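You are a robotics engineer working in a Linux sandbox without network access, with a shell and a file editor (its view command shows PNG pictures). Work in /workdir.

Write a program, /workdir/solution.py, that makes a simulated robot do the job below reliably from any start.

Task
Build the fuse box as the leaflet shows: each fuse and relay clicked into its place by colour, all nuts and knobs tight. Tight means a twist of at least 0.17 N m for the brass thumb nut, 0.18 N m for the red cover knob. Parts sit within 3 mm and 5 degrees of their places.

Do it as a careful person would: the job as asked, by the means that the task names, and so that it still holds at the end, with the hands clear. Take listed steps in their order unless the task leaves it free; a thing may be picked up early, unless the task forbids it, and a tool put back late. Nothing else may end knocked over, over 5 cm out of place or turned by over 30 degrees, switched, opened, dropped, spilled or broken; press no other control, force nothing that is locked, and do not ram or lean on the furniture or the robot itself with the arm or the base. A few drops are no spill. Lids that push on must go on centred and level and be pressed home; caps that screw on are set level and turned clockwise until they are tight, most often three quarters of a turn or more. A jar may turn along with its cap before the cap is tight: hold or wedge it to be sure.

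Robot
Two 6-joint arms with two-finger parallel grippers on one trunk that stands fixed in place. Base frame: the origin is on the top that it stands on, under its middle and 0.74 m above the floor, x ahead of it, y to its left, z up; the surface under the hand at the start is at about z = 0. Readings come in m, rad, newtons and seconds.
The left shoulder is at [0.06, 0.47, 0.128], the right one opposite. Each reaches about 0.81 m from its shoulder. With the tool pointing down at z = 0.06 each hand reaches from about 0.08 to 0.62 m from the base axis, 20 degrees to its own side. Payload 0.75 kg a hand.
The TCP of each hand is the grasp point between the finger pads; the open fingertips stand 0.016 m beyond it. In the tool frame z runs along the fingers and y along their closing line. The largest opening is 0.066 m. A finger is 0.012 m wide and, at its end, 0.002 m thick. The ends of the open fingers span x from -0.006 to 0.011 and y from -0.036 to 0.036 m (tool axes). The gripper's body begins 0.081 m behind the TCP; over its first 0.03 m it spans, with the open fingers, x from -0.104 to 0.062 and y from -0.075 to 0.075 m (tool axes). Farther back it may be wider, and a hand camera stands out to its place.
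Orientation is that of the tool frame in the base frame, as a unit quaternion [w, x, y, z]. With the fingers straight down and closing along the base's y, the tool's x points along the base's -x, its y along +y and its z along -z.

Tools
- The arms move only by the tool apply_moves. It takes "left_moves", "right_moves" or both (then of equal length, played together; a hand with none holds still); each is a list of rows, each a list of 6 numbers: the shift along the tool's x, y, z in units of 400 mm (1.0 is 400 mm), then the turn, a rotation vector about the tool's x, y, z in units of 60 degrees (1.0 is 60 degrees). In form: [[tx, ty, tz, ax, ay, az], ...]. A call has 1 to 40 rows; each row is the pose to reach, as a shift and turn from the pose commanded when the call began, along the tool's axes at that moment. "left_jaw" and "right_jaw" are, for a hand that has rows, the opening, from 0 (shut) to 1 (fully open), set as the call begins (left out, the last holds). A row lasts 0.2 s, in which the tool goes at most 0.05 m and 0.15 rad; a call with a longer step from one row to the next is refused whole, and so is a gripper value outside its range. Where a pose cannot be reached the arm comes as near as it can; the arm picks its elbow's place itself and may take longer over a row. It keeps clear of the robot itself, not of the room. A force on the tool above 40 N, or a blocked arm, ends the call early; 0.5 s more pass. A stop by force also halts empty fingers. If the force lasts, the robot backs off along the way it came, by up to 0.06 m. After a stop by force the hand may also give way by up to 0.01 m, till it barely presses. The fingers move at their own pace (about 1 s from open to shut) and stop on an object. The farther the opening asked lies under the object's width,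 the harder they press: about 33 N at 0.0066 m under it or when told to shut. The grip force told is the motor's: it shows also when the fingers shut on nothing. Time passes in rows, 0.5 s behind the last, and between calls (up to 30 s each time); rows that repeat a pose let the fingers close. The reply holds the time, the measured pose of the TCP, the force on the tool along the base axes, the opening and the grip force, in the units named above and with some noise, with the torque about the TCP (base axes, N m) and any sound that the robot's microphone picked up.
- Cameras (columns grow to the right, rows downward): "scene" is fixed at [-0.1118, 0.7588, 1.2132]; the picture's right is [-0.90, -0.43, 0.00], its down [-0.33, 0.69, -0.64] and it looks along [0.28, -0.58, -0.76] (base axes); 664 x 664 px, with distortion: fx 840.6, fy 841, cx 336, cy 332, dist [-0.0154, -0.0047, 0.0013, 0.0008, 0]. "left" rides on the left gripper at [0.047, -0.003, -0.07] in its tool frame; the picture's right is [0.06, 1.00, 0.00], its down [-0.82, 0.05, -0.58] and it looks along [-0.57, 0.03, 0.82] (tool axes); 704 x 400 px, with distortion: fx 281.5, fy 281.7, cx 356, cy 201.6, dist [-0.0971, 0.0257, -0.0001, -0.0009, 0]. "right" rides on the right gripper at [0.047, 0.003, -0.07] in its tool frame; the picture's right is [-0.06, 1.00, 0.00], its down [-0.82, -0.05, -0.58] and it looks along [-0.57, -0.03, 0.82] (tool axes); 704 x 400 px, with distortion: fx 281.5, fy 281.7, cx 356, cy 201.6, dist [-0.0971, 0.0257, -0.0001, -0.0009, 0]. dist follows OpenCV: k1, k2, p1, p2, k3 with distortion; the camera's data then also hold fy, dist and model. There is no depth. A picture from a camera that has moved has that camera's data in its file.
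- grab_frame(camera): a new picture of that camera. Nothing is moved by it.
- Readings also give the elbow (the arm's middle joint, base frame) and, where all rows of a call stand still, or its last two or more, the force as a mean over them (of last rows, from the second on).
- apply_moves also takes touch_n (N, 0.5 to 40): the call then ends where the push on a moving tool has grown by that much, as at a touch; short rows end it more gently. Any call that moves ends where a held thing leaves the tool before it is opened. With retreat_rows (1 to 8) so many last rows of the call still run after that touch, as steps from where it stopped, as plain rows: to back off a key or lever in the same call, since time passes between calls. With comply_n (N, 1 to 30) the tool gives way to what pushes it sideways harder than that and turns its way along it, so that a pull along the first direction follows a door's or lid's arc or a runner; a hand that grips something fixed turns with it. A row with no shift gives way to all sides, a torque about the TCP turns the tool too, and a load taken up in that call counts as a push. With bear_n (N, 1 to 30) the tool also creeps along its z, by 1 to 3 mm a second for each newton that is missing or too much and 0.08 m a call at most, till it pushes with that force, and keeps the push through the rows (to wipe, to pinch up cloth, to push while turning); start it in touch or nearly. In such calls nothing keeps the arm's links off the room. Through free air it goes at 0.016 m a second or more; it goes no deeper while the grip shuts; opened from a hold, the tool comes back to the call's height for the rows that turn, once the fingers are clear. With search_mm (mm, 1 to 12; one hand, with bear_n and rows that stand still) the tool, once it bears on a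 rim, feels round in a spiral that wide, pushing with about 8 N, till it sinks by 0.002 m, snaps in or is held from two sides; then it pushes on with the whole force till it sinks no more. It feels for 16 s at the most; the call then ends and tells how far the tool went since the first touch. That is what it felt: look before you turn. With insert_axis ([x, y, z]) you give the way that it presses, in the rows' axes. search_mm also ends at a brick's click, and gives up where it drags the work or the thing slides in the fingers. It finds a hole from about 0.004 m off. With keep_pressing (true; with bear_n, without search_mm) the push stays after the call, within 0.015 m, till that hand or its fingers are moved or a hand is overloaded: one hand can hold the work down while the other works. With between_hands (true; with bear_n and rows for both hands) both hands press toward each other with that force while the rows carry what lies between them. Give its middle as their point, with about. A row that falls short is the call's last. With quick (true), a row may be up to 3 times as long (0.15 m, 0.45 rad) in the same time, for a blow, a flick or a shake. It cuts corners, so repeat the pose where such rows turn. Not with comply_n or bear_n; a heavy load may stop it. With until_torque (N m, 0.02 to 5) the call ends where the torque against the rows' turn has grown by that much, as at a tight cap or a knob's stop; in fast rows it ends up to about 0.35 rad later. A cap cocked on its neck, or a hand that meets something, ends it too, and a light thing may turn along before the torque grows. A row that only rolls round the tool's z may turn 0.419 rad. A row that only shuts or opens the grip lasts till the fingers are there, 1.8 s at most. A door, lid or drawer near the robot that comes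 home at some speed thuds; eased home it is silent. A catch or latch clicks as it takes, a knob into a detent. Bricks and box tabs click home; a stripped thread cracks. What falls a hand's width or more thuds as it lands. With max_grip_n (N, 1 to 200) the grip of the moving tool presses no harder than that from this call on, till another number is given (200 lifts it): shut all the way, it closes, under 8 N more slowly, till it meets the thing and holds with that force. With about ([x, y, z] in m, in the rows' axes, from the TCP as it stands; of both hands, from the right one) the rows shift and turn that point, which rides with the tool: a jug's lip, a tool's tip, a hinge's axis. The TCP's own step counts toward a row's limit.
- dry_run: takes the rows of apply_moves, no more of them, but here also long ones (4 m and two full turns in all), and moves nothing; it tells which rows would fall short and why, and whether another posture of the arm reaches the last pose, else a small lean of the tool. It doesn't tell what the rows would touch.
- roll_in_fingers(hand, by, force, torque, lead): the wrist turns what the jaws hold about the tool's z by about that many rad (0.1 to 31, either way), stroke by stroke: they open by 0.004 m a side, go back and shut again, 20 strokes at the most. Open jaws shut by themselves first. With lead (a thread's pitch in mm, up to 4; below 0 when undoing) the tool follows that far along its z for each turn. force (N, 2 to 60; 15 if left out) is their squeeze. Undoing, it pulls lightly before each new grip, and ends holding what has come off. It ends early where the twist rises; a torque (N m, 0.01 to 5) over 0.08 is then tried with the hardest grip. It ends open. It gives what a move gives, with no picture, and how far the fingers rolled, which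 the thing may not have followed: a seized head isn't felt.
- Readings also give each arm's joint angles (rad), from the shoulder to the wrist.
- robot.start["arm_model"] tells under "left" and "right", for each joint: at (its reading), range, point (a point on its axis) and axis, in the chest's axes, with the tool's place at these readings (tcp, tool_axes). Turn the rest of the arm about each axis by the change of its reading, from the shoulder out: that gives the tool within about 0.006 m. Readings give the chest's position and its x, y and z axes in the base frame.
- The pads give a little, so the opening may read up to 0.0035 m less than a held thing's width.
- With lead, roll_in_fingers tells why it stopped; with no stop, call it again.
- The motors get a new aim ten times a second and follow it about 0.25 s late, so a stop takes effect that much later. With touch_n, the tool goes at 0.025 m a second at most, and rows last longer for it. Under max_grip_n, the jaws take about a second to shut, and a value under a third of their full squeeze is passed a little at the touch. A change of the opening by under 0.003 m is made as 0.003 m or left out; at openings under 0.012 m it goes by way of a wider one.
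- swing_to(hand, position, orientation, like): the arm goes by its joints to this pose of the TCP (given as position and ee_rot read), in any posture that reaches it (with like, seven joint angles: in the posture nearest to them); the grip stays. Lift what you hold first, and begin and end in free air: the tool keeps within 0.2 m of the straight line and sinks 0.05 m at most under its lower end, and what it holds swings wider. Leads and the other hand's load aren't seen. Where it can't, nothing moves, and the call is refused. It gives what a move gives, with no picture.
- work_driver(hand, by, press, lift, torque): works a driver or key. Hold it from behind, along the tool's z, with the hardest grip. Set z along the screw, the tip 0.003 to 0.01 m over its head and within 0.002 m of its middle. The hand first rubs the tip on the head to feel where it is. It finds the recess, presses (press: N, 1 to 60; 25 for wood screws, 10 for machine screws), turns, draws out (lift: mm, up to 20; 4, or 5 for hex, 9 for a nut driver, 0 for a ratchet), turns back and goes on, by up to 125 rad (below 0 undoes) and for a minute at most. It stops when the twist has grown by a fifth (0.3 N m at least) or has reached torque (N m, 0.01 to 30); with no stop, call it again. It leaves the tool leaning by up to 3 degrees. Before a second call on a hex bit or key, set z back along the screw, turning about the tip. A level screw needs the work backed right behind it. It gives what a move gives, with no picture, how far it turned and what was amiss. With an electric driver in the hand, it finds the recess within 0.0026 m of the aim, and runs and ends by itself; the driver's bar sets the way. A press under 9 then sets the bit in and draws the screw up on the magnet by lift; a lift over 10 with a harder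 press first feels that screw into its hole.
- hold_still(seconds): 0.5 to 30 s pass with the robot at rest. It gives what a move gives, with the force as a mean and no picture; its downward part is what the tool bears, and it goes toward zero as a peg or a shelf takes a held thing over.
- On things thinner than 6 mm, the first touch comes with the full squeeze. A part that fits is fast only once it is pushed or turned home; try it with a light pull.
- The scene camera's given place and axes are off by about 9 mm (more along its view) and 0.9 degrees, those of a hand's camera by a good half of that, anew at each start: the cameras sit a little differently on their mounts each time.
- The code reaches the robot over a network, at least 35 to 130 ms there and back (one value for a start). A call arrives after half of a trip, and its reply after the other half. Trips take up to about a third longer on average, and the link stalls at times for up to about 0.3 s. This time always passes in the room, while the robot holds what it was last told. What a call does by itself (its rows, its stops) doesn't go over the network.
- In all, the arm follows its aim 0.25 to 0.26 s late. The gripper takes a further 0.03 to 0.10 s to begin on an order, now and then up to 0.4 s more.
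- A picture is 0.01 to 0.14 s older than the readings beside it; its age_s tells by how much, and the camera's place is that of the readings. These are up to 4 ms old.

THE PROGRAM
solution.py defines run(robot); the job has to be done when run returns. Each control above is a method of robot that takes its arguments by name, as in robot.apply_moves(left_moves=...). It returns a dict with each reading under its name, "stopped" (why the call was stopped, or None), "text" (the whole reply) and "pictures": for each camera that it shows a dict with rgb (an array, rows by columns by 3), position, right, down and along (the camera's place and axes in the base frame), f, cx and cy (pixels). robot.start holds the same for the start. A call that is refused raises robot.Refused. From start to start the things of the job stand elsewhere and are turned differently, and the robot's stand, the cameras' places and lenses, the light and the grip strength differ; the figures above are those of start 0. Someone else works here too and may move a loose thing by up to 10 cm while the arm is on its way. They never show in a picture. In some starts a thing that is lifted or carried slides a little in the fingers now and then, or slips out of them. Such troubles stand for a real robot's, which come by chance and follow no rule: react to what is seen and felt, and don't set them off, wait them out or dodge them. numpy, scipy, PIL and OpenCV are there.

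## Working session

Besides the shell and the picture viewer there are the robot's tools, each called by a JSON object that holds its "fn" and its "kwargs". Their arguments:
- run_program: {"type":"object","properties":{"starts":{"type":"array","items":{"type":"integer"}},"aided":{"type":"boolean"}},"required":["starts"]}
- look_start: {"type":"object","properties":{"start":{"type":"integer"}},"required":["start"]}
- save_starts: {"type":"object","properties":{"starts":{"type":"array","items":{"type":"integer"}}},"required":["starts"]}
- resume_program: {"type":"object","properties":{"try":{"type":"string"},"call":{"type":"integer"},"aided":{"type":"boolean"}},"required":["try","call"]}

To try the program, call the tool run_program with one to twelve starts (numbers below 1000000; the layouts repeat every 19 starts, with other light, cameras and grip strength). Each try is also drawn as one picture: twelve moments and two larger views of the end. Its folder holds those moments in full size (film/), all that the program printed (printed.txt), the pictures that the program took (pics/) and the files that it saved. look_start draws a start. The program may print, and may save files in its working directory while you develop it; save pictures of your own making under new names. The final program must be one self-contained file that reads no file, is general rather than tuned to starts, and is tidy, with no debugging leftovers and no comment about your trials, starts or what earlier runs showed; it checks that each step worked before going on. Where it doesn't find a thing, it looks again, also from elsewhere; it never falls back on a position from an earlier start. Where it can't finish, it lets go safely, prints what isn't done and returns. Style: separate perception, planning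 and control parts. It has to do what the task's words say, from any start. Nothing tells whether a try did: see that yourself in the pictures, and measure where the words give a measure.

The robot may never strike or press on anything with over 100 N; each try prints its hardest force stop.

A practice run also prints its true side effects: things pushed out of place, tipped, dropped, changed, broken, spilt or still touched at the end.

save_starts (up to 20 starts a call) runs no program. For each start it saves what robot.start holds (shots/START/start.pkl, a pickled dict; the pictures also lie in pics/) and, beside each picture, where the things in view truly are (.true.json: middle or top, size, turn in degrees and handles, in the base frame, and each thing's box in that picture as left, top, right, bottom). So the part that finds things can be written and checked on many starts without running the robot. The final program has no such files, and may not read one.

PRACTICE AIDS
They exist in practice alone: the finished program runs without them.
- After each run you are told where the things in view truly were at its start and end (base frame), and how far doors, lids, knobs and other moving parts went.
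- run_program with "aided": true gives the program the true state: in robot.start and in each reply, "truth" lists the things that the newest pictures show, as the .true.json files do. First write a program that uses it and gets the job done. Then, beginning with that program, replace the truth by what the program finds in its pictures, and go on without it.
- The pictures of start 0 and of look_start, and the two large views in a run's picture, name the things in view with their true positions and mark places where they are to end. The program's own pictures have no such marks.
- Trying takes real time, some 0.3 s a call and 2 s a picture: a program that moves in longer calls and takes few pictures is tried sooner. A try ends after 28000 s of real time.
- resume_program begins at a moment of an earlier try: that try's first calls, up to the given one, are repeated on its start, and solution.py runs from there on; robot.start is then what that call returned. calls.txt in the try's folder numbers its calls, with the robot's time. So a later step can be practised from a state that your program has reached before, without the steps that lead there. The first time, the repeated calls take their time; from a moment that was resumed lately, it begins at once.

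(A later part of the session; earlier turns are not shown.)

{"fn": "run_program", "kwargs": {"starts": [19,22,23,21,27,31,33,20,24,25,32,34], "aided": true}}

```text
start 19: the program ran to its end; ended at 418 s after 197 calls; force stops 0; side effects: none; picture: runs/013_start19/film.png
truly, at the start (base frame, m): fuse box body middle [0.268, -0.143, 0.039], turned -63.0 degrees; main fuse middle [0.38, 0.068, 0.014], turned -89.0 degrees; flat washer middle [0.358, 0.115, 0.016], turned -90.0 degrees; flat washer middle [0.402, 0.115, 0.016], turned -90.0 degrees; clear cover middle [0.181, 0.175, 0.026], turned -88.0 degrees; red blade fuse middle [0.225, -0.492, 0.022], turned -90.0 degrees; yellow blade fuse middle [0.225, -0.352, 0.022], turned -90.0 degrees; green blade fuse middle [0.225, -0.548, 0.022], turned -90.0 degrees; orange blade fuse middle [0.225, -0.408, 0.022], turned -90.0 degrees; yellow blade fuse middle [0.225, -0.436, 0.022], turned -90.0 degrees; red blade fuse middle [0.225, -0.38, 0.022], turned -90.0 degrees; orange blade fuse middle [0.225, -0.52, 0.022], turned -90.0 degrees; green blade fuse middle [0.225, -0.464, 0.022], turned -90.0 degrees; grey power relay middle [0.295, -0.479, 0.024], turned -90.0 degrees; blue power relay middle [0.295, -0.363, 0.024], turned -90.0 degrees; blue power relay middle [0.295, -0.537, 0.024], turned -90.0 degrees
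truly, at the end (base frame, m): fuse box body middle [0.268, -0.143, 0.039], turned -63.0 degrees; main fuse middle [0.27, -0.22, 0.041], turned -63.0 degrees; flat washer middle [0.297, 0.005, 0.001], turned -43.0 degrees; flat washer middle [0.248, -0.233, 0.053], turned -46.0 degrees; clear cover middle [0.181, 0.175, 0.026], turned -88.0 degrees; red blade fuse middle [0.225, -0.492, 0.022], turned -90.0 degrees; yellow blade fuse middle [0.225, -0.352, 0.022], turned -90.0 degrees; green blade fuse middle [0.225, -0.548, 0.022], turned -90.0 degrees; orange blade fuse middle [0.225, -0.408, 0.022], turned -90.0 degrees; yellow blade fuse middle [0.225, -0.436, 0.022], turned -90.0 degrees; red blade fuse middle [0.225, -0.38, 0.022], turned -90.0 degrees; orange blade fuse middle [0.225, -0.52, 0.022], turned -90.0 degrees; green blade fuse middle [0.225, -0.464, 0.022], turned -90.0 degrees; grey power relay middle [0.295, -0.479, 0.024], turned -90.0 degrees; blue power relay middle [0.295, -0.363, 0.024], turned -90.0 degrees; blue power relay middle [0.295, -0.537, 0.024], turned -90.0 degrees
part 2 (washer): stopped in row 2 (right hand): the held thing left the tool; the commanded pose is now the measured one
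part 3 (washer): the fingers missed the washer
part 3 (washer): the fingers missed the washer
part 3 (washer): the fingers missed the washer

start 22: the program ran to its end; ended at 779 s after 381 calls; force stops 0; side effects: none; picture: runs/013_start22/film.png
truly, at the start (base frame, m): fuse box body middle [0.33, -0.132, 0.039], turned -101.0 degrees; main fuse middle [0.385, 0.059, 0.014], turned -92.0 degrees; flat washer middle [0.358, 0.095, 0.007], turned -89.0 degrees; flat washer middle [0.397, 0.096, 0.007], turned -87.0 degrees; clear cover middle [0.197, 0.176, 0.026], turned -85.0 degrees; red blade fuse middle [0.225, -0.492, 0.022], turned -90.0 degrees; yellow blade fuse middle [0.225, -0.352, 0.022], turned -90.0 degrees; green blade fuse middle [0.225, -0.548, 0.022], turned -90.0 degrees; orange blade fuse middle [0.225, -0.408, 0.022], turned -90.0 degrees; yellow blade fuse middle [0.225, -0.436, 0.022], turned -90.0 degrees; red blade fuse middle [0.225, -0.38, 0.022], turned -90.0 degrees; orange blade fuse middle [0.225, -0.52, 0.022], turned -90.0 degrees; green blade fuse middle [0.225, -0.464, 0.022], turned -90.0 degrees; grey power relay middle [0.295, -0.479, 0.024], turned -90.0 degrees; blue power relay middle [0.295, -0.363, 0.024], turned -90.0 degrees; blue power relay middle [0.295, -0.537, 0.024], turned -90.0 degrees
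truly, at the end (base frame, m): fuse box body middle [0.322, -0.137, 0.039], turned -105.0 degrees; main fuse middle [0.272, -0.196, 0.041], turned -105.0 degrees; flat washer middle [0.247, -0.19, 0.04], turned -82.0 degrees; flat washer middle [0.295, -0.203, 0.04], turned -37.0 degrees; clear cover middle [0.197, 0.176, 0.026], turned -85.0 degrees; red blade fuse middle [0.225, -0.492, 0.022], turned -90.0 degrees; yellow blade fuse middle [0.225, -0.352, 0.022], turned -90.0 degrees; green blade fuse middle [0.225, -0.548, 0.022], turned -90.0 degrees; orange blade fuse middle [0.225, -0.408, 0.022], turned -90.0 degrees; yellow blade fuse middle [0.225, -0.436, 0.022], turned -90.0 degrees; red blade fuse middle [0.225, -0.38, 0.022], turned -90.0 degrees; orange blade fuse middle [0.225, -0.52, 0.022], turned -90.0 degrees; green blade fuse middle [0.225, -0.464, 0.022], turned -90.0 degrees; grey power relay middle [0.295, -0.479, 0.024], turned -90.0 degrees; blue power relay middle [0.295, -0.363, 0.024], turned -90.0 degrees; blue power relay middle [0.295, -0.537, 0.024], turned -90.0 degrees
part 2 (washer): stopped in row 3 (right hand): the held thing left the tool; the commanded pose is now the measured one

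start 23: the program ran to its end; ended at 689 s after 338 calls; force stops 0; side effects: none; picture: runs/013_start23/film.png
truly, at the start (base frame, m): fuse box body middle [0.199, -0.106, 0.039], turned -70.0 degrees; main fuse middle [0.381, 0.119, 0.014], turned -90.0 degrees; flat washer middle [0.358, 0.165, 0.016], turned -90.0 degrees; flat washer middle [0.402, 0.165, 0.016], turned -90.0 degrees; clear cover middle [0.127, 0.205, 0.026], turned -122.0 degrees; red blade fuse middle [0.225, -0.442, 0.022], turned -90.0 degrees; yellow blade fuse middle [0.225, -0.302, 0.022], turned -90.0 degrees; green blade fuse middle [0.225, -0.498, 0.022], turned -90.0 degrees; orange blade fuse middle [0.225, -0.358, 0.022], turned -90.0 degrees; yellow blade fuse middle [0.225, -0.386, 0.022], turned -90.0 degrees; red blade fuse middle [0.225, -0.33, 0.022], turned -90.0 degrees; orange blade fuse middle [0.225, -0.47, 0.022], turned -90.0 degrees; green blade fuse middle [0.225, -0.414, 0.022], turned -90.0 degrees; grey power relay middle [0.295, -0.429, 0.024], turned -90.0 degrees; blue power relay middle [0.295, -0.313, 0.024], turned -90.0 degrees; blue power relay middle [0.295, -0.487, 0.024], turned -90.0 degrees
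truly, at the end (base frame, m): fuse box body middle [0.195, -0.111, 0.039], turned -73.0 degrees; main fuse middle [0.183, -0.189, 0.041], turned -73.0 degrees; clear cover middle [0.127, 0.205, 0.026], turned -122.0 degrees; red blade fuse middle [0.225, -0.442, 0.022], turned -90.0 degrees; yellow blade fuse middle [0.225, -0.302, 0.022], turned -90.0 degrees; green blade fuse middle [0.225, -0.498, 0.022], turned -90.0 degrees; orange blade fuse middle [0.225, -0.358, 0.022], turned -90.0 degrees; yellow blade fuse middle [0.225, -0.386, 0.022], turned -90.0 degrees; red blade fuse middle [0.225, -0.33, 0.022], turned -90.0 degrees; orange blade fuse middle [0.225, -0.47, 0.022], turned -90.0 degrees; green blade fuse middle [0.225, -0.414, 0.022], turned -90.0 degrees; grey power relay middle [0.295, -0.429, 0.024], turned -90.0 degrees; blue power relay middle [0.295, -0.313, 0.024], turned -90.0 degrees; blue power relay middle [0.295, -0.487, 0.024], turned -90.0 degrees; white power relay middle [0.295, -0.371, 0.024], turned -90.0 degrees; brass thumb nut middle [0.208, -0.181, 0.048], turned -118.0 degrees

start 21: the program ran to its end; ended at 285 s after 131 calls; force stops 0; side effects: none; picture: runs/013_start21/film.png
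truly, at the start (base frame, m): fuse box body middle [0.182, -0.123, 0.039], turned -77.0 degrees; main fuse middle [0.384, 0.112, 0.014], turned -80.0 degrees; flat washer middle [0.356, 0.153, 0.012], turned -78.0 degrees; flat washer middle [0.404, 0.184, 0.007], turned -92.0 degrees; clear cover middle [0.127, 0.221, 0.026], turned -73.0 degrees; red blade fuse middle [0.225, -0.442, 0.022], turned -90.0 degrees; yellow blade fuse middle [0.225, -0.302, 0.022], turned -90.0 degrees; green blade fuse middle [0.225, -0.498, 0.022], turned -90.0 degrees; orange blade fuse middle [0.225, -0.358, 0.022], turned -90.0 degrees; yellow blade fuse middle [0.225, -0.386, 0.022], turned -90.0 degrees; red blade fuse middle [0.225, -0.33, 0.022], turned -90.0 degrees; orange blade fuse middle [0.225, -0.47, 0.022], turned -90.0 degrees; green blade fuse middle [0.225, -0.414, 0.022], turned -90.0 degrees; grey power relay middle [0.295, -0.429, 0.024], turned -90.0 degrees; blue power relay middle [0.295, -0.313, 0.024], turned -90.0 degrees; blue power relay middle [0.295, -0.487, 0.024], turned -90.0 degrees
truly, at the end (base frame, m): fuse box body middle [0.182, -0.122, 0.039], turned -77.0 degrees; main fuse middle [0.384, 0.112, 0.014], turned -80.0 degrees; flat washer middle [0.356, 0.153, 0.012], turned -78.0 degrees; flat washer middle [0.404, 0.184, 0.007], turned -92.0 degrees; clear cover middle [0.15, -0.13, 0.056], turned -77.0 degrees; red blade fuse middle [0.225, -0.442, 0.022], turned -90.0 degrees; yellow blade fuse middle [0.225, -0.302, 0.022], turned -90.0 degrees; green blade fuse middle [0.225, -0.498, 0.022], turned -90.0 degrees; orange blade fuse middle [0.225, -0.358, 0.022], turned -90.0 degrees; yellow blade fuse middle [0.225, -0.386,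 0.022], turned -90.0 degrees; red blade fuse middle [0.225, -0.33, 0.022], turned -90.0 degrees; orange blade fuse middle [0.225, -0.47, 0.022], turned -90.0 degrees; green blade fuse middle [0.225, -0.414, 0.022], turned -90.0 degrees; grey power relay middle [0.295, -0.429, 0.024], turned -90.0 degrees; blue power relay middle [0.295, -0.313, 0.024], turned -90.0 degrees; blue power relay middle [0.295, -0.487, 0.024], turned -90.0 degrees
part 19 (red knob): its place does not show
part 19 (red knob): its place does not show
part 19 (red knob): its place does not show

start 27: the program ran to its end; ended at 858 s after 444 calls; force stops 0; side effects: none; picture: runs/013_start27/film.png
truly, at the start (base frame, m): fuse box body middle [0.329, -0.138, 0.039], turned -77.0 degrees; main fuse middle [0.38, 0.06, 0.014], turned -90.0 degrees; flat washer middle [0.368, 0.098, 0.007], turned -80.0 degrees; flat washer middle [0.402, 0.115, 0.016], turned -90.0 degrees; clear cover middle [0.196, 0.165, 0.026], turned -99.0 degrees; red blade fuse middle [0.225, -0.492, 0.022], turned -90.0 degrees; yellow blade fuse middle [0.225, -0.352, 0.022], turned -90.0 degrees; green blade fuse middle [0.225, -0.548, 0.022], turned -90.0 degrees; orange blade fuse middle [0.225, -0.408, 0.022], turned -90.0 degrees; yellow blade fuse middle [0.225, -0.436, 0.022], turned -90.0 degrees; red blade fuse middle [0.225, -0.38, 0.022], turned -90.0 degrees; orange blade fuse middle [0.225, -0.52, 0.022], turned -90.0 degrees; green blade fuse middle [0.225, -0.464, 0.022], turned -90.0 degrees; grey power relay middle [0.295, -0.479, 0.024], turned -90.0 degrees; blue power relay middle [0.295, -0.363, 0.024], turned -90.0 degrees; blue power relay middle [0.295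, -0.537, 0.024], turned -90.0 degrees
truly, at the end (base frame, m): fuse box body middle [0.332, -0.131, 0.039], turned -80.0 degrees; main fuse middle [0.38, 0.06, 0.014], turned -90.0 degrees; flat washer middle [0.368, 0.098, 0.007], turned -80.0 degrees; flat washer middle [0.402, 0.115, 0.016], turned -90.0 degrees; clear cover middle [0.301, -0.137, 0.065], turned -79.0 degrees; red blade fuse middle [0.225, -0.492, 0.022], turned -90.0 degrees; yellow blade fuse middle [0.225, -0.352, 0.022], turned -90.0 degrees; green blade fuse middle [0.225, -0.548, 0.022], turned -90.0 degrees; orange blade fuse middle [0.225, -0.408, 0.022], turned -90.0 degrees; yellow blade fuse middle [0.225, -0.436, 0.022], turned -90.0 degrees; red blade fuse middle [0.225, -0.38, 0.022], turned -90.0 degrees; orange blade fuse middle [0.225, -0.52, 0.022], turned -90.0 degrees; green blade fuse middle [0.225, -0.464, 0.022], turned -90.0 degrees; grey power relay middle [0.295, -0.479, 0.024], turned -90.0 degrees; blue power relay middle [0.295, -0.363, 0.024], turned -90.0 degrees; blue power relay middle [0.295, -0.537, 0.024], turned -90.0 degrees
part 20 (red knob): it does not go in
part 20 (red knob): it does not go in
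part 20 (red knob): it does not go in

start 31: the program ran to its end; ended at 283 s after 130 calls; force stops 0; side effects: none; picture: runs/013_start31/film.png
truly, at the start (base frame, m): fuse box body middle [0.23, -0.068, 0.039], turned -81.0 degrees; main fuse middle [0.385, 0.123, 0.014], turned -100.0 degrees; flat washer middle [0.358, 0.165, 0.016], turned -90.0 degrees; flat washer middle [0.402, 0.165, 0.016], turned -90.0 degrees; clear cover middle [0.137, 0.225, 0.026], turned -111.0 degrees; red blade fuse middle [0.225, -0.442, 0.022], turned -90.0 degrees; yellow blade fuse middle [0.225, -0.302, 0.022], turned -90.0 degrees; green blade fuse middle [0.225, -0.498, 0.022], turned -90.0 degrees; orange blade fuse middle [0.225, -0.358, 0.022], turned -90.0 degrees; yellow blade fuse middle [0.225, -0.386, 0.022], turned -90.0 degrees; red blade fuse middle [0.225, -0.33, 0.022], turned -90.0 degrees; orange blade fuse middle [0.225, -0.47, 0.022], turned -90.0 degrees; green blade fuse middle [0.225, -0.414, 0.022], turned -90.0 degrees; grey power relay middle [0.295, -0.429, 0.024], turned -90.0 degrees; blue power relay middle [0.295, -0.313, 0.024], turned -90.0 degrees; blue power relay middle [0.295, -0.487, 0.024], turned -90.0 degrees
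truly, at the end (base frame, m): fuse box body middle [0.23, -0.067, 0.039], turned -81.0 degrees; main fuse middle [0.385, 0.123, 0.014], turned -100.0 degrees; flat washer middle [0.358, 0.165, 0.016], turned -90.0 degrees; flat washer middle [0.402, 0.165, 0.016], turned -90.0 degrees; clear cover middle [0.196, -0.072, 0.056], turned -81.0 degrees; red blade fuse middle [0.225, -0.442, 0.022], turned -90.0 degrees; yellow blade fuse middle [0.225, -0.302, 0.022], turned -90.0 degrees; green blade fuse middle [0.225, -0.498, 0.022], turned -90.0 degrees; orange blade fuse middle [0.225, -0.358, 0.022], turned -90.0 degrees; yellow blade fuse middle [0.225, -0.386, 0.022], turned -90.0 degrees; red blade fuse middle [0.225, -0.33, 0.022], turned -90.0 degrees; orange blade fuse middle [0.225, -0.47, 0.022], turned -90.0 degrees; green blade fuse middle [0.225, -0.414, 0.022], turned -90.0 degrees; grey power relay middle [0.295, -0.429, 0.024], turned -90.0 degrees; blue power relay middle [0.295, -0.313, 0.024], turned -90.0 degrees; blue power relay middle [0.295, -0.487, 0.024], turned -90.0 degrees
part 19 (red knob): its place does not show
part 19 (red knob): its place does not show
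part 19 (red knob): its place does not show

start 33: the program ran to its end; ended at 293 s after 130 calls; force stops 0; side effects: none; picture: runs/013_start33/film.png
truly, at the start (base frame, m): fuse box body middle [0.247, -0.135, 0.039], turned -75.0 degrees; main fuse middle [0.38, 0.069, 0.014], turned -97.0 degrees; flat washer middle [0.358, 0.115, 0.016], turned -90.0 degrees; flat washer middle [0.402, 0.115, 0.016], turned -90.0 degrees; clear cover middle [0.174, 0.167, 0.026], turned -102.0 degrees; red blade fuse middle [0.225, -0.492, 0.022], turned -90.0 degrees; yellow blade fuse middle [0.225, -0.352, 0.022], turned -90.0 degrees; green blade fuse middle [0.225, -0.548, 0.022], turned -90.0 degrees; orange blade fuse middle [0.225, -0.408, 0.022], turned -90.0 degrees; yellow blade fuse middle [0.225, -0.436, 0.022], turned -90.0 degrees; red blade fuse middle [0.225, -0.38, 0.022], turned -90.0 degrees; orange blade fuse middle [0.225, -0.52, 0.022], turned -90.0 degrees; green blade fuse middle [0.225, -0.464, 0.022], turned -90.0 degrees; grey power relay middle [0.295, -0.479, 0.024], turned -90.0 degrees; blue power relay middle [0.295, -0.363, 0.024], turned -90.0 degrees; blue power relay middle [0.295, -0.537, 0.024], turned -90.0 degrees
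truly, at the end (base frame, m): fuse box body middle [0.247, -0.135, 0.039], turned -75.0 degrees; main fuse middle [0.38, 0.069, 0.014], turned -97.0 degrees; flat washer middle [0.358, 0.115, 0.016], turned -90.0 degrees; flat washer middle [0.402, 0.115, 0.016], turned -90.0 degrees; clear cover middle [0.214, -0.145, 0.056], turned -75.0 degrees; red blade fuse middle [0.225, -0.492, 0.022], turned -90.0 degrees; yellow blade fuse middle [0.225, -0.352, 0.022], turned -90.0 degrees; green blade fuse middle [0.225, -0.548, 0.022], turned -90.0 degrees; orange blade fuse middle [0.225, -0.408, 0.022], turned -90.0 degrees; yellow blade fuse middle [0.225, -0.436, 0.022], turned -90.0 degrees; red blade fuse middle [0.225, -0.38, 0.022], turned -90.0 degrees; orange blade fuse middle [0.225, -0.52, 0.022], turned -90.0 degrees; green blade fuse middle [0.225, -0.464, 0.022], turned -90.0 degrees; grey power relay middle [0.295, -0.479, 0.024], turned -90.0 degrees; blue power relay middle [0.295, -0.363, 0.024], turned -90.0 degrees; blue power relay middle [0.295, -0.537, 0.024], turned -90.0 degrees
part 19 (red knob): its place does not show
part 19 (red knob): its place does not show
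part 19 (red knob): its place does not show

start 20: the program ran to its end; ended at 622 s after 347 calls; force stops 0; side effects: none; picture: runs/013_start20/film.png
truly, at the start (base frame, m): fuse box body middle [0.247, -0.114, 0.039], turned -93.0 degrees; main fuse middle [0.375, 0.067, 0.014], turned -90.0 degrees; flat washer middle [0.368, 0.134, 0.007], turned -88.0 degrees; flat washer middle [0.404, 0.127, 0.012], turned -87.0 degrees; clear cover middle [0.151, 0.178, 0.026], turned -103.0 degrees; red blade fuse middle [0.225, -0.492, 0.022], turned -90.0 degrees; yellow blade fuse middle [0.225, -0.352, 0.022], turned -90.0 degrees; green blade fuse middle [0.225, -0.548, 0.022], turned -90.0 degrees; orange blade fuse middle [0.225, -0.408, 0.022], turned -90.0 degrees; yellow blade fuse middle [0.225, -0.436, 0.022], turned -90.0 degrees; red blade fuse middle [0.225, -0.38, 0.022], turned -90.0 degrees; orange blade fuse middle [0.225, -0.52, 0.022], turned -90.0 degrees; green blade fuse middle [0.225, -0.464, 0.022], turned -90.0 degrees; grey power relay middle [0.295, -0.479, 0.024], turned -90.0 degrees; blue power relay middle [0.295, -0.363, 0.024], turned -90.0 degrees; blue power relay middle [0.295, -0.537, 0.024], turned -90.0 degrees
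truly, at the end (base frame, m): fuse box body middle [0.246, -0.114, 0.039], turned -93.0 degrees; main fuse middle [0.375, 0.067, 0.014], turned -90.0 degrees; flat washer middle [0.368, 0.134, 0.007], turned -88.0 degrees; flat washer middle [0.404, 0.127, 0.012], turned -87.0 degrees; clear cover middle [0.151, 0.178, 0.026], turned -103.0 degrees; red blade fuse middle [0.188, -0.109, 0.03], turned -93.0 degrees; yellow blade fuse middle [0.192, -0.049, 0.03], turned -93.0 degrees; green blade fuse middle [0.187, -0.139, 0.03], turned -93.0 degrees; orange blade fuse middle [0.19, -0.079, 0.03], turned -93.0 degrees; yellow blade fuse middle [0.189, -0.094, 0.03], turned -93.0 degrees; red blade fuse middle [0.193, -0.034, 0.03], turned -93.0 degrees; orange blade fuse middle [0.187, -0.124, 0.03], turned -93.0 degrees; green blade fuse middle [0.191, -0.064, 0.03], turned -93.0 degrees; grey power relay middle [0.243, -0.042, 0.032], turned -93.0 degrees; blue power relay middle [0.241, -0.074, 0.032], turned -93.0 degrees; blue power relay middle [0.238, -0.105, 0.032], turned -93.0 degrees

start 24: the program ran to its end; ended at 481 s after 255 calls; force stops 0; side effects: none; picture: runs/013_start24/film.png
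truly, at the start (base frame, m): fuse box body middle [0.22, -0.151, 0.039], turned -97.0 degrees; main fuse middle [0.378, 0.078, 0.014], turned -88.0 degrees; flat washer middle [0.349, 0.155, 0.007], turned -93.0 degrees; flat washer middle [0.414, 0.13, 0.007], turned -89.0 degrees; clear cover middle [0.192, 0.201, 0.026], turned -105.0 degrees; red blade fuse middle [0.225, -0.492, 0.022], turned -90.0 degrees; yellow blade fuse middle [0.225, -0.352, 0.022], turned -90.0 degrees; green blade fuse middle [0.225, -0.548, 0.022], turned -90.0 degrees; orange blade fuse middle [0.225, -0.408, 0.022], turned -90.0 degrees; yellow blade fuse middle [0.225, -0.436, 0.022], turned -90.0 degrees; red blade fuse middle [0.225, -0.38, 0.022], turned -90.0 degrees; orange blade fuse middle [0.225, -0.52, 0.022], turned -90.0 degrees; green blade fuse middle [0.225, -0.464, 0.022], turned -90.0 degrees; grey power relay middle [0.295, -0.479, 0.024], turned -90.0 degrees; blue power relay middle [0.295, -0.363, 0.024], turned -90.0 degrees; blue power relay middle [0.295, -0.537, 0.024], turned -90.0 degrees
truly, at the end (base frame, m): fuse box body middle [0.22, -0.151, 0.039], turned -97.0 degrees; main fuse middle [0.378, 0.078, 0.014], turned -88.0 degrees; flat washer middle [0.349, 0.155, 0.007], turned -93.0 degrees; flat washer middle [0.414, 0.13, 0.007], turned -89.0 degrees; clear cover middle [0.192, 0.201, 0.026], turned -105.0 degrees; red blade fuse middle [0.163, -0.143, 0.03], turned -97.0 degrees; yellow blade fuse middle [0.169, -0.083, 0.03], turned -97.0 degrees; green blade fuse middle [0.159, -0.173, 0.03], turned -97.0 degrees; orange blade fuse middle [0.166, -0.113, 0.03], turned -97.0 degrees; yellow blade fuse middle [0.165, -0.128, 0.03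], turned -97.0 degrees; red blade fuse middle [0.171, -0.068, 0.03], turned -97.0 degrees; orange blade fuse middle [0.161, -0.157, 0.03], turned -97.0 degrees; green blade fuse middle [0.168, -0.098, 0.03], turned -97.0 degrees; grey power relay middle [0.22, -0.078, 0.032], turned -97.0 degrees; blue power relay middle [0.216, -0.11, 0.032], turned -97.0 degrees; blue power relay middle [0.213, -0.142, 0.032], turned -97.0 degrees

start 25: the program ran to its end; ended at 601 s after 333 calls; force stops 0; side effects: none; picture: runs/013_start25/film.png
truly, at the start (base frame, m): fuse box body middle [0.327, -0.153, 0.039], turned -93.0 degrees; main fuse middle [0.38, 0.06, 0.014], turned -90.0 degrees; flat washer middle [0.36, 0.102, 0.012], turned -101.0 degrees; flat washer middle [0.412, 0.13, 0.007], turned -92.0 degrees; clear cover middle [0.195, 0.195, 0.026], turned -70.0 degrees; red blade fuse middle [0.225, -0.492, 0.022], turned -90.0 degrees; yellow blade fuse middle [0.225, -0.352, 0.022], turned -90.0 degrees; green blade fuse middle [0.225, -0.548, 0.022], turned -90.0 degrees; orange blade fuse middle [0.225, -0.408, 0.022], turned -90.0 degrees; yellow blade fuse middle [0.225, -0.436, 0.022], turned -90.0 degrees; red blade fuse middle [0.225, -0.38, 0.022], turned -90.0 degrees; orange blade fuse middle [0.225, -0.52, 0.022], turned -90.0 degrees; green blade fuse middle [0.225, -0.464, 0.022], turned -90.0 degrees; grey power relay middle [0.295, -0.479, 0.024], turned -90.0 degrees; blue power relay middle [0.295, -0.363, 0.024], turned -90.0 degrees; blue power relay middle [0.295, -0.537, 0.024], turned -90.0 degrees
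truly, at the end (base frame, m): fuse box body middle [0.327, -0.153, 0.039], turned -93.0 degrees; main fuse middle [0.38, 0.06, 0.014], turned -90.0 degrees; flat washer middle [0.36, 0.102, 0.012], turned -101.0 degrees; flat washer middle [0.412, 0.13, 0.007], turned -92.0 degrees; clear cover middle [0.195, 0.195, 0.026], turned -70.0 degrees; red blade fuse middle [0.269, -0.148, 0.03], turned -93.0 degrees; yellow blade fuse middle [0.272, -0.088, 0.03], turned -93.0 degrees; green blade fuse middle [0.267, -0.178, 0.03], turned -93.0 degrees; orange blade fuse middle [0.271, -0.118, 0.03], turned -93.0 degrees; yellow blade fuse middle [0.269, -0.133, 0.03], turned -93.0 degrees; red blade fuse middle [0.272, -0.073, 0.03], turned -93.0 degrees; orange blade fuse middle [0.268, -0.163, 0.03], turned -93.0 degrees; green blade fuse middle [0.271, -0.103, 0.03], turned -93.0 degrees; grey power relay middle [0.323, -0.08, 0.032], turned -93.0 degrees; blue power relay middle [0.321, -0.112, 0.032], turned -93.0 degrees; blue power relay middle [0.319, -0.144, 0.032], turned -93.0 degrees
part 16 (orange fuse): it does not go in

start 32: the program ran to its end; ended at 543 s after 292 calls; force stops 0; side effects: none; picture: runs/013_start32/film.png
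truly, at the start (base frame, m): fuse box body middle [0.329, -0.042, 0.039], turned -94.0 degrees; main fuse middle [0.383, 0.173, 0.014], turned -97.0 degrees; flat washer middle [0.358, 0.215, 0.016], turned -90.0 degrees; flat washer middle [0.402, 0.215, 0.016], turned -90.0 degrees; clear cover middle [0.217, 0.257, 0.026], turned -79.0 degrees; red blade fuse middle [0.225, -0.392, 0.022], turned -90.0 degrees; yellow blade fuse middle [0.225, -0.252, 0.022], turned -90.0 degrees; green blade fuse middle [0.225, -0.448, 0.022], turned -90.0 degrees; orange blade fuse middle [0.225, -0.308, 0.022], turned -90.0 degrees; yellow blade fuse middle [0.225, -0.336, 0.022], turned -90.0 degrees; red blade fuse middle [0.225, -0.28, 0.022], turned -90.0 degrees; orange blade fuse middle [0.225, -0.42, 0.022], turned -90.0 degrees; green blade fuse middle [0.225, -0.364, 0.022], turned -90.0 degrees; grey power relay middle [0.295, -0.379, 0.024], turned -90.0 degrees; blue power relay middle [0.295, -0.263, 0.024], turned -90.0 degrees; blue power relay middle [0.295, -0.437, 0.024], turned -90.0 degrees
truly, at the end (base frame, m): fuse box body middle [0.328, -0.043, 0.039], turned -94.0 degrees; main fuse middle [0.383, 0.173, 0.014], turned -97.0 degrees; flat washer middle [0.358, 0.215, 0.016], turned -90.0 degrees; flat washer middle [0.402, 0.215, 0.016], turned -90.0 degrees; clear cover middle [0.217, 0.257, 0.026], turned -79.0 degrees; red blade fuse middle [0.27, -0.038, 0.03], turned -94.0 degrees; yellow blade fuse middle [0.275, 0.022, 0.03], turned -94.0 degrees; green blade fuse middle [0.268, -0.068, 0.03], turned -94.0 degrees; orange blade fuse middle [0.272, -0.008, 0.03], turned -94.0 degrees; yellow blade fuse middle [0.271, -0.023, 0.03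], turned -94.0 degrees; red blade fuse middle [0.275, 0.037, 0.03], turned -94.0 degrees; orange blade fuse middle [0.269, -0.053, 0.03], turned -94.0 degrees; green blade fuse middle [0.273, 0.007, 0.03], turned -94.0 degrees; grey power relay middle [0.325, 0.029, 0.032], turned -94.0 degrees; blue power relay middle [0.322, -0.003, 0.032], turned -94.0 degrees; blue power relay middle [0.32, -0.034, 0.032], turned -94.0 degrees

start 34: the program ran to its end; ended at 1064 s after 638 calls; force stops 2, the hardest at 56 N; side effects: none; picture: runs/013_start34/film.png
truly, at the start (base frame, m): fuse box body middle [0.317, -0.143, 0.039], turned -115.0 degrees; main fuse middle [0.385, 0.067, 0.014], turned -82.0 degrees; flat washer middle [0.358, 0.115, 0.016], turned -90.0 degrees; flat washer middle [0.402, 0.115, 0.016], turned -90.0 degrees; clear cover middle [0.23, 0.197, 0.026], turned -75.0 degrees; red blade fuse middle [0.225, -0.492, 0.022], turned -90.0 degrees; yellow blade fuse middle [0.225, -0.352, 0.022], turned -90.0 degrees; green blade fuse middle [0.225, -0.548, 0.022], turned -90.0 degrees; orange blade fuse middle [0.225, -0.408, 0.022], turned -90.0 degrees; yellow blade fuse middle [0.225, -0.436, 0.022], turned -90.0 degrees; red blade fuse middle [0.225, -0.38, 0.022], turned -90.0 degrees; orange blade fuse middle [0.225, -0.52, 0.022], turned -90.0 degrees; green blade fuse middle [0.225, -0.464, 0.022], turned -90.0 degrees; grey power relay middle [0.295, -0.479, 0.024], turned -90.0 degrees; blue power relay middle [0.295, -0.363, 0.024], turned -90.0 degrees; blue power relay middle [0.295, -0.537, 0.024], turned -90.0 degrees
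truly, at the end (base frame, m): fuse box body middle [0.317, -0.193, 0.039], turned -124.0 degrees; main fuse middle [0.385, 0.067, 0.014], turned -82.0 degrees; flat washer middle [0.358, 0.115, 0.016], turned -90.0 degrees; flat washer middle [0.402, 0.115, 0.016], turned -90.0 degrees; clear cover middle [0.23, 0.197, 0.026], turned -75.0 degrees; red blade fuse middle [0.271, -0.16, 0.03], turned -124.0 degrees; yellow blade fuse middle [0.304, -0.11, 0.03], turned -124.0 degrees; green blade fuse middle [0.264, -0.181, 0.036], turned 56.0 degrees; orange blade fuse middle [0.288, -0.135, 0.03], turned -124.0 degrees; yellow blade fuse middle [0.279, -0.147, 0.03], turned -124.0 degrees; red blade fuse middle [0.312, -0.097, 0.03], turned -124.0 degrees; orange blade fuse middle [0.246, -0.198, 0.035], turned -171.0 degrees; green blade fuse middle [0.296, -0.122, 0.03], turned -124.0 degrees; grey power relay middle [0.351, -0.129, 0.032], turned -124.0 degrees; blue power relay middle [0.334, -0.156, 0.032], turned -124.0 degrees; blue power relay middle [0.316, -0.182, 0.032], turned -124.0 degrees
part 16 (orange fuse): it does not go in
part 17 (green fuse): it does not go in
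part 17 (green fuse): it does not go in
part 17 (green fuse): stopped in row 3 (right hand): the force on the tool passed its limit at 56 N (the readings are from after the stop); the commanded pose is now the measured one
```

```bash
cd /workdir; sed -n '/part 1 (main/,$p' runs/013_start19/log.txt | cut -c1-170
```

```text
[58|p27|149s] CHECKPOINT 58 part 1 (main fuse)
[58|p27|149s] STEP part 1 (main fuse) right 0.0 90.0
[60|p28|165s] locate main fuse [ 379.4   66.1    5.7   -0.1   -0.1 -178.5] [-0.7   0.05 -0.03] 76 0.88
[65|p28|174s]     settled 3 [ 0.31 -0.18  0.55]
[67|p28|177s]   grasp main fuse tips [0.1  0.24 0.  ] w 0.0179 31.5
[75|p29|197s] locate main fuse [293.2   0.6  -0.1  -0.   -0.    0.3] [-3.72  0.73 -0.07] 66 0.77
[77|p29|201s]     settled 0 [-0.    0.11 -0.24]
[79|p29|204s]   grasp main fuse tips [ 0.22 -0.15 -0.92] w 0.0179 30.1
[82|p30|210s]   hold [-0.8  0.  -0.9  0.   1.  -0. ] 60 0.83
[82|p30|210s]   box [ 235.9 -157.4    0.3    0.     0.2  -63.1] [-0.5  0.7  0.1] 161 0.91
[86|p30|216s]     settled 3 [0.52 0.15 0.68]
[87|p30|217s]     at [ 0.9  0.1 19.1 -0.3  0.4 -0.2] [-2.0, -2.5, 12.9]
[90|p30|222s]     settled 3 [-0.06  0.31 -0.46]
[91|p30|223s]     at [ 1.5  0.2 19.1 -0.3  0.4 -0.5] [-3.9, -5.0, 12.7]
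[93|p30|226s]     settled 2 [-0.32  0.17 -0.64]
[94|p30|227s]     at [ 0.9  1.2 18.9 -0.4  0.6 -0.4] [-3.4, -4.1, 10.2]
[95|p30|228s]     settled 1 [ 0.14  0.09 -0.22]
[96|p30|230s]     at [-1.   0.4 13.3 -0.9  1.7 -0.3] [-2.3, -2.0, -1.0]
[97|p30|232s]     at [-0.2  0.9  1.2 -0.2  0.2  0.1] [1.4, 3.1, 4.9]
[100|p31|236s]   box [ 235.9 -157.6    0.5    0.1    0.2  -63.2] [ 0.2 -0.1 -0.1] 243 0.87
[100|p31|236s]   seated? main fuse [ 0.3  0.6  0.1 -0.7  0.3 -0.1] 69 0.8
[100|p31|236s] CHECKPOINT 100 part 2 (washer)
[100|p31|236s] STEP part 2 (washer) right 0.0 90.0
[103|p32|244s] locate washer [402.  113.4  15.    0.3  -0.1 -89.9] [-0.15 -0.19  0.02] 45 0.94
[105|p32|248s]     settled 0 [ 0.79 -0.27  0.44]
[107|p32|251s]   grasp washer tips [ 0.82 -0.3  -0.12] w 0.0179 31.0
[115|p33|272s] locate washer [292.    0.5  -0.    0.    0.    0.1] [-3.74  0.54 -0.05] 43 0.9
[117|p33|276s]     settled 0 [0.85 0.03 0.37]
[119|p33|279s]    < apply_moves stopped in row 2 (right hand): the held thing left the tool; the commanded pose is now the measured one {}
[119|p33|279s] SETBACK part 2 (washer) stopped in row 2 (right hand): the held thing left the tool; the commanded pose is now the measured one
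[119|p33|279s] CHECKPOINT 119 setback
[122|p33|284s] STEP part 2 (washer) right 0.0 90.0
[124|p34|286s] locate washer [292.1  -0.2  -0.1   0.   -0.    0.1] [ 0.04 -0.69 -0.  ] 41 0.85
[126|p34|290s]     settled 0 [0.02 0.51 0.3 ]
[128|p34|293s]   grasp washer tips [-0.26 -0.4  -0.87] w 0.0165 31.2
[131|p35|298s]   hold [-0.4  0.   0.   0.  -0.2 -0. ] 20 0.62
[131|p35|298s]   slid? [-0.2 -0.1  0.4 -0.   5.7  0. ] 26 0.81
[131|p35|298s]   box [ 235.9 -157.6    0.5   -0.     0.2  -63.2] [ 0. -0.  0.] 169 0.93
[133|p35|302s]     settled 1 [-0.33 -0.12  0.13]
[134|p35|303s]     at [ 0.4  0.2 15.  -0.6  0.7  0. ] [-2.0, -2.3, 8.2]
[139|p35|310s]     settled 5 [ 0.02 -0.32 -0.57]
[140|p35|312s]     at [ 0.8 -0.1 13.6 -0.9  1.  -0.2] [-1.7, -1.0, 4.8]
[145|p35|319s]     settled 4 [-0.13 -0.42 -0.42]
[146|p35|320s]     at [-0.6  0.3 12.5 -0.8  0.9 -0.4] [-3.1, -4.1, 3.9]
[147|p35|323s]     at [ 1.9  0.4  5.5  0.3 -0.6 -0.1] [-0.2, -0.6, 12.6]
[150|p36|326s]   box [ 235.8 -157.4    0.7    0.     0.3  -63.2] [-0.2  0.  -0.1] 224 0.87
[150|p36|326s]   seated? washer [-0.3  0.  -1.3 -0.  -0.1  0. ] 23 0.47
[152|p37|330s]   box [ 236.2 -157.9    0.4    0.     0.1  -63.2] [0.6 0.1 0. ] 292 0.85
[152|p37|330s]   seated? washer [ 0.1 -0.1  0.3  0.2 -0.   0. ] 28 0.59
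[152|p37|330s] CHECKPOINT 152 part 3 (washer)
[152|p37|330s] STEP part 3 (washer) right 0.0 90.0
[155|p38|339s] locate washer [357.9 113.4  15.   -0.3  -0.1 -89.9] [-0.07 -0.15  0.03] 45 0.94
[160|p38|347s]     settled 3 [-0.94 -0.07  0.65]
[162|p38|350s]   grasp washer tips [-0.52 -0.71 -0.08] w 0.0179 31.5
[170|p39|371s] locate washer [293.6   0.5  -0.    0.   -0.   -0.2] [-3.07  0.61 -0.01] 42 0.88
[172|p39|375s]     settled 0 [-0.7   0.07  0.68]
[174|p39|378s]   grasp washer tips [-0.4   0.26  0.9 ] w 0.0 24.1
[175|p39|379s] SETBACK part 3 (washer) the fingers missed the washer
[175|p39|379s] CHECKPOINT 175 setback
[177|p39|383s] STEP part 3 (washer) right 0.0 90.0
[179|p40|386s] locate washer [291.2   4.9  -0.    0.   -0.   -0.2] [-2.39  4.45 -0.  ] 42 0.88
[182|p40|391s]     settled 1 [-0.56  0.17  0.66]
[184|p40|394s]   grasp washer tips [-0.1   0.78  0.99] w 0.0 23.8
[185|p40|395s] SETBACK part 3 (washer) the fingers missed the washer
[185|p40|395s] CHECKPOINT 185 setback
[187|p40|399s] STEP part 3 (washer) right 0.0 90.0
[189|p41|402s] locate washer [291.3   5.1  -0.    0.   -0.   -0.2] [ 0.08  0.22 -0.01] 40 0.83
[191|p41|406s]     settled 0 [-0.28  0.42  0.16]
[193|p41|408s]   grasp washer tips [-0.35  0.33  1.17] w 0.0 23.9
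[194|p41|410s] SETBACK part 3 (washer) the fingers missed the washer
[194|p41|410s] CHECKPOINT 194 setback
[196|p41|414s] STOPPED gave up on part 3 (washer)
[197|p41|418s] END
```

```bash
cd /workdir; cat > dev/lg.sh <<'E'
#!/bin/sh
# lg.sh run from to [exclude]
sed -n "/$2/,/${3:-END}/p" /workdir/runs/*$1/log.txt | grep -vE "CHECKPOINT|settled${4:+|$4}" | sed -E 's/  +/ /g; s/\[ /[/g; s/ \]/]/g; s/\|[0-9]+s\]/]/; s/; the commanded pose is now the measured one//; s/apply_moves//; s/\{\}//; s/stopped in row//; s/the torque grew by the amount asked/TQ/' | cut -c1-150
E
chmod +x dev/lg.sh; dev/lg.sh 013_start22 'part 1 (' 'part 5 (' 'locate'; echo; dev/lg.sh 013_start23 'part 1 (' 'stroke' 'locate|box'
```

```text
[56|p26] STEP part 1 (main fuse) right 0.0 90.0
[62|p27] grasp main fuse tips [-0.09 0.02 1.09] w 0.0178 33.0
[75|p28] grasp main fuse tips [-0.34 0.08 1.74] w 0.0178 33.4
[78|p29] hold [-0.1 -0.1 -0.5 0. 0.4 -0.1] 60 0.83
[78|p29] box [297.3 -125.5 -0.5 -0.1 -0.1 -101.4] [0.2 -0.8 -0.1] 150 0.93
[88|p29] at [-0.7 -0.7 12.5 -1. 0.4 -0.1] [1.1, 1.2, 0.2]
[89|p29] at [0.5 0.7 0.6 0.1 -0. 0.] [-0.4, 0.2, -1.6]
[92|p30] box [297.2 -125.7 -0.3 -0. -0.2 -101.4] [0.2 -0. -0.] 230 0.85
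[92|p30] seated? main fuse [0.2 0.5 0.3 -0.6 0.3 0.] 69 0.8
[92|p30] STEP part 2 (washer) right 0.0 90.0
[99|p31] grasp washer tips [-0.73 -2.64 0.37] w 0.0175 33.2
[111|p32] grasp washer tips [-0.01 0.36 1.95] w 0.0166 33.4
[112|p32] <   3 (right hand): the held thing left the tool 
[112|p32] SETBACK part 2 (washer)  3 (right hand): the held thing left the tool
[119|p34] discovered washer [163.2 -46.5 -0.1 -0.3 0.4 0.] 96 1.0
[119|p34] STEP part 2 (washer) right 0.0 90.0
[125|p35] grasp washer tips [0.12 0.8 0.41] w 0.0166 32.7
[128|p36] hold [0.3 0.1 -0.1 -0. 0.1 -0.] 30 0.89
[128|p36] box [297.4 -125.5 -0.2 -0. -0.2 -101.4] [-0.3 0.2 0.] 165 0.94
[138|p36] at [-0.7 -0.3 12.6 -1.2 0.6 -0.1] [-2.1, -2.8, -1.8]
[139|p36] at [-0.1 0.4 0.8 -0.1 0.1 0.2] [0.4, 0.5, -1.2]
[142|p37] box [297.2 -125.7 -0.3 -0. -0.2 -101.4] [0.3 -0.2 0.] 208 0.9
[142|p37] seated? washer [-0. 0. 0.5 -0.1 0.1 0.] 41 0.85
[142|p37] STEP part 3 (washer) right 0.0 90.0
[154|p38] grasp washer tips [0.11 0.71 0.8] w 0.0173 33.1
[168|p39] grasp washer tips [0.86 0.42 0.8] w 0.0168 32.4
[171|p40] hold [0.9 -0.1 -0.1 0. 0.4 -0.] 34 0.99
[171|p40] box [297.4 -125.8 -0.1 -0. -0.1 -101.4] [0.1 0.2 -0.] 124 0.78
[181|p40] at [0.5 -0.3 11.5 -1.3 0.4 0.2] [3.1, 2.5, 1.5]
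[182|p40] at [0.1 0.1 1.1 -0. 0.1 -0.3] [0.4, -0.7, -0.7]
[185|p41] box [297.2 -125.9 -0.4 0. -0.2 -101.4] [0.2 -0.2 0.] 167 0.86
[185|p41] seated? washer [-0.1 0. 0.3 -0. -0.1 0.] 33 0.7
[185|p41] STEP part 4 (brass nut) right 0.0 180.0
[194|p42] grasp brass nut tips [-0.31 -0.06 0.62] w 0.0216 33.1
[206|p43] grasp brass nut tips [0.57 0.23 0.85] w 0.0216 32.8
[209|p44] hold [0. -0. 0.2 -0. -0.2 -0.] 31 0.71
[209|p44] slid? [1.5 -0.1 -0.5 0. -4.7 0.] 35 0.82
[209|p44] box [297.9 -125.1 0.2 0. 0.1 -101.4] [-1. 0.6 -0.] 186 0.79
[211|p44] at [-0.5 0.7 9.4 0.3 0.9 -0.3] [0.1, 0.3, 0.4]
[211|p44] at [-0.5 0.7 9.4 0.3 0.9 -0.3] [0.1, 0.3, 0.4]
[212|p44] at [-0.5 0.7 7.5 0.1 0.2 -0.1] [2.1, 5.6, 8.3]
[213|p44] at [-0.5 0.9 7.2 -0.6 -0.1 -57.2] [2.0, 1.4, 5.5]
[217|p45] box [297.3 -125.1 0.1 -0. 0.1 -101.7] [0.1 -0.6 -0.3] 62 0.76
[217|p45] nut [0.4 -0.1 -0.1 -0. -0. -0.] 0.73 z 0.049600000000000005
[220|p45] stroke 5.89 z 48.4 tips [0.14 1. 8.7] [0.14, 0.05, 0.02] 0.0216
[223|p46] box [296.6 -126. -0. 0. 0.1 -101.9] [1.1 -0.5 -0.2] 60 0.71
[223|p46] nut [0.5 -0.1 -0.1 -0. -0. -0.] 0.73 z 0.048427687140368735
[226|p46] stroke 5.89 z 47.3 tips [0.48 0.35 8.82] [0.2, 0.0, 0.05] 0.0211
[229|p47] box [296.4 -126.1 0. -0. 0. -101.9] [0.2 -0.2 -0.] 59 0.72
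[229|p47] nut [0.4 -0.1 -0.1 -0. -0. -0.] 0.73 z 0.04725616428592768
[233|p47] stroke 5.89 z 46.1 tips [0.62 0.46 9.04] [0.18, -0.1, 0.06] 0.0211
[236|p48] box [295.8 -126.5 0.2 -0. 0.1 -102.1] [0.5 -0.5 -0.2] 58 0.68
[236|p48] nut [0.5 -0.2 -0.1 0. -0. -0.] 0.77 z 0.046084128651710715
[239|p48] stroke 5.9 z 44.9 tips [0.77 0.08 8.74] [0.21, -0.02, 0.04] 0.0216
[242|p49] box [295.5 -127.2 0. -0. 0.1 -102.1] [0.7 -0.1 -0.] 61 0.73
[242|p49] nut [0.5 -0.1 -0. 0. 0. -0.] 0.71 z 0.04491096533711676
[253|p49] stroke 5.9 z 43.7 tips [0. -0.51 8.04] [-0.15, 0.16, 0.01] 0.0218
[256|p50] box [295.7 -128.1 -0.1 -0. 0. -101.9] [0.9 0.3 0.3] 58 0.7
[256|p50] nut [0.5 -0.1 -0. 0. 0. -0.] 0.73 z 0.04373752385210569
[258|p50] stroke 5.89 z 42.6 tips [0.84 0.46 9.24] [-0.08, 0.15, -0.03] 0.0216
[261|p51] box [295.2 -128.4 -0. -0. 0. -101.9] [0.3 -0.4 -0.1] 63 0.75
[261|p51] nut [0.5 -0.1 -0. 0. 0. -0.] 0.79 z 0.042565909010363945
[264|p51] <   11 (right hand): TQ 
[265|p51] stroke 1.56 z 42.3 tips [-0.93 -1.64 8.67] [-0.01, 0.03, -0.1] 0.0211
[266|p51] <   5 (right hand): TQ 
[267|p51] tighten 0.096 True
[271|p52] box [294. -127.1 -0. -0. 0.1 -102.6] [-1. -1.5 -0.7] 142 0.83
[271|p52] seated? brass nut [-0.2 0.1 1. 0.2 -0.6 -0.] 42 0.82

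[56|p26] STEP part 1 (main fuse) right 0.0 90.0
[62|p27] grasp main fuse tips [0.87 -0.52 0.33] w 0.0178 32.5
[74|p28] grasp main fuse tips [0.2 -0.97 0.02] w 0.0178 33.3
[77|p29] hold [-0.6 -0.2 0.7 0. -1.2 -0.3] 53 0.74
[77|p29] slid? [-0.8 -0.1 1.8 0. -0.9 -0.4] 64 0.89
[81|p29] at [-1.1 -1. 12.6 -1. 0.9 -0.1] [1.4, 2.2, 0.9]
[82|p29] at [-0.6 -0.2 -0.5 -0. 0.1 -0.1] [0.8, -1.1, -0.8]
[85|p30] seated? main fuse [-0.5 0.3 1.6 -0.3 -0.4 -0.1] 70 0.81
[85|p30] STEP part 2 (washer) right 0.0 90.0
[94|p31] grasp washer tips [-0.54 0.21 0.95] w 0.0177 32.9
[108|p32] grasp washer tips [1.3 0.97 3.26] w 0.0166 32.5
[111|p33] hold [0.5 -0.1 0.2 0. -0.3 0.] 28 0.85
[117|p33] at [-0.2 -1. 13.3 -1.1 0.6 -0.] [-0.7, -2.5, 6.6]
[121|p33] at [0.1 -0.6 10.3 -1.1 0.8 -0.1] [0.0, 0.6, -1.1]
[122|p33] at [0.1 0.3 0.2 0. -0. -0.2] [-0.1, 2.9, -0.8]
[125|p34] seated? washer [-0.6 0.4 -1.2 -0.1 -0.2 0.] 33 0.69
[125|p34] STEP part 3 (washer) right 0.0 90.0
[132|p35] grasp washer tips [0.38 0.7 -1.18] w 0.0178 32.8
[145|p36] grasp washer tips [0.13 1.08 3.43] w 0.0166 32.8
[148|p37] hold [0.1 -0.2 0.1 0. -0.2 0.] 28 0.84
[150|p37] at [0.3 -0.7 11.4 -0.8 0.5 -0.4] [0.0, -1.3, -0.6]
[151|p37] at [0.7 0.3 0.5 -0.1 -0.2 -0.2] [0.3, 0.7, -0.8]
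[154|p38] seated? washer [-0.5 0.5 -0.3 -0.2 -0.3 -0.] 33 0.69
[154|p38] STEP part 4 (brass nut) right 0.0 180.0
[161|p39] grasp brass nut tips [-0.11 -0.79 0.16] w 0.0217 33.2
[177|p40] grasp brass nut tips [0.69 -0.28 1.52] w 0.0215 32.8
[180|p41] hold [0.3 0.1 0.3 -0. -0.2 -0.] 24 0.53
[180|p41] slid? [1.3 -0. 1. 0. -6.4 0.] 34 0.78
[182|p41] at [-0.5 0.1 12.1 0.6 1. 0.3] [-0.9, -3.5, 4.9]
[182|p41] at [-0.5 0.1 12.1 0.6 1. 0.3] [-0.9, -3.5, 4.9]
[183|p41] at [1. -1.2 12.1 -0.2 -0.2 0.] [0.2, 3.4, 14.1]
[184|p41] at [0.7 -0.9 8.9 -5.8 -3.2 -56.5] [0.6, 0.0, 1.0]
[188|p42] nut [0.4 0.1 -0.1 -0. -0. -0.] 0.76 z 0.049600000000000005
[191|p42] stroke 5.79 z 48.4 tips [0.76 0.38 8.58] [-0.18, -0.12, 0.13] 0.0217
```

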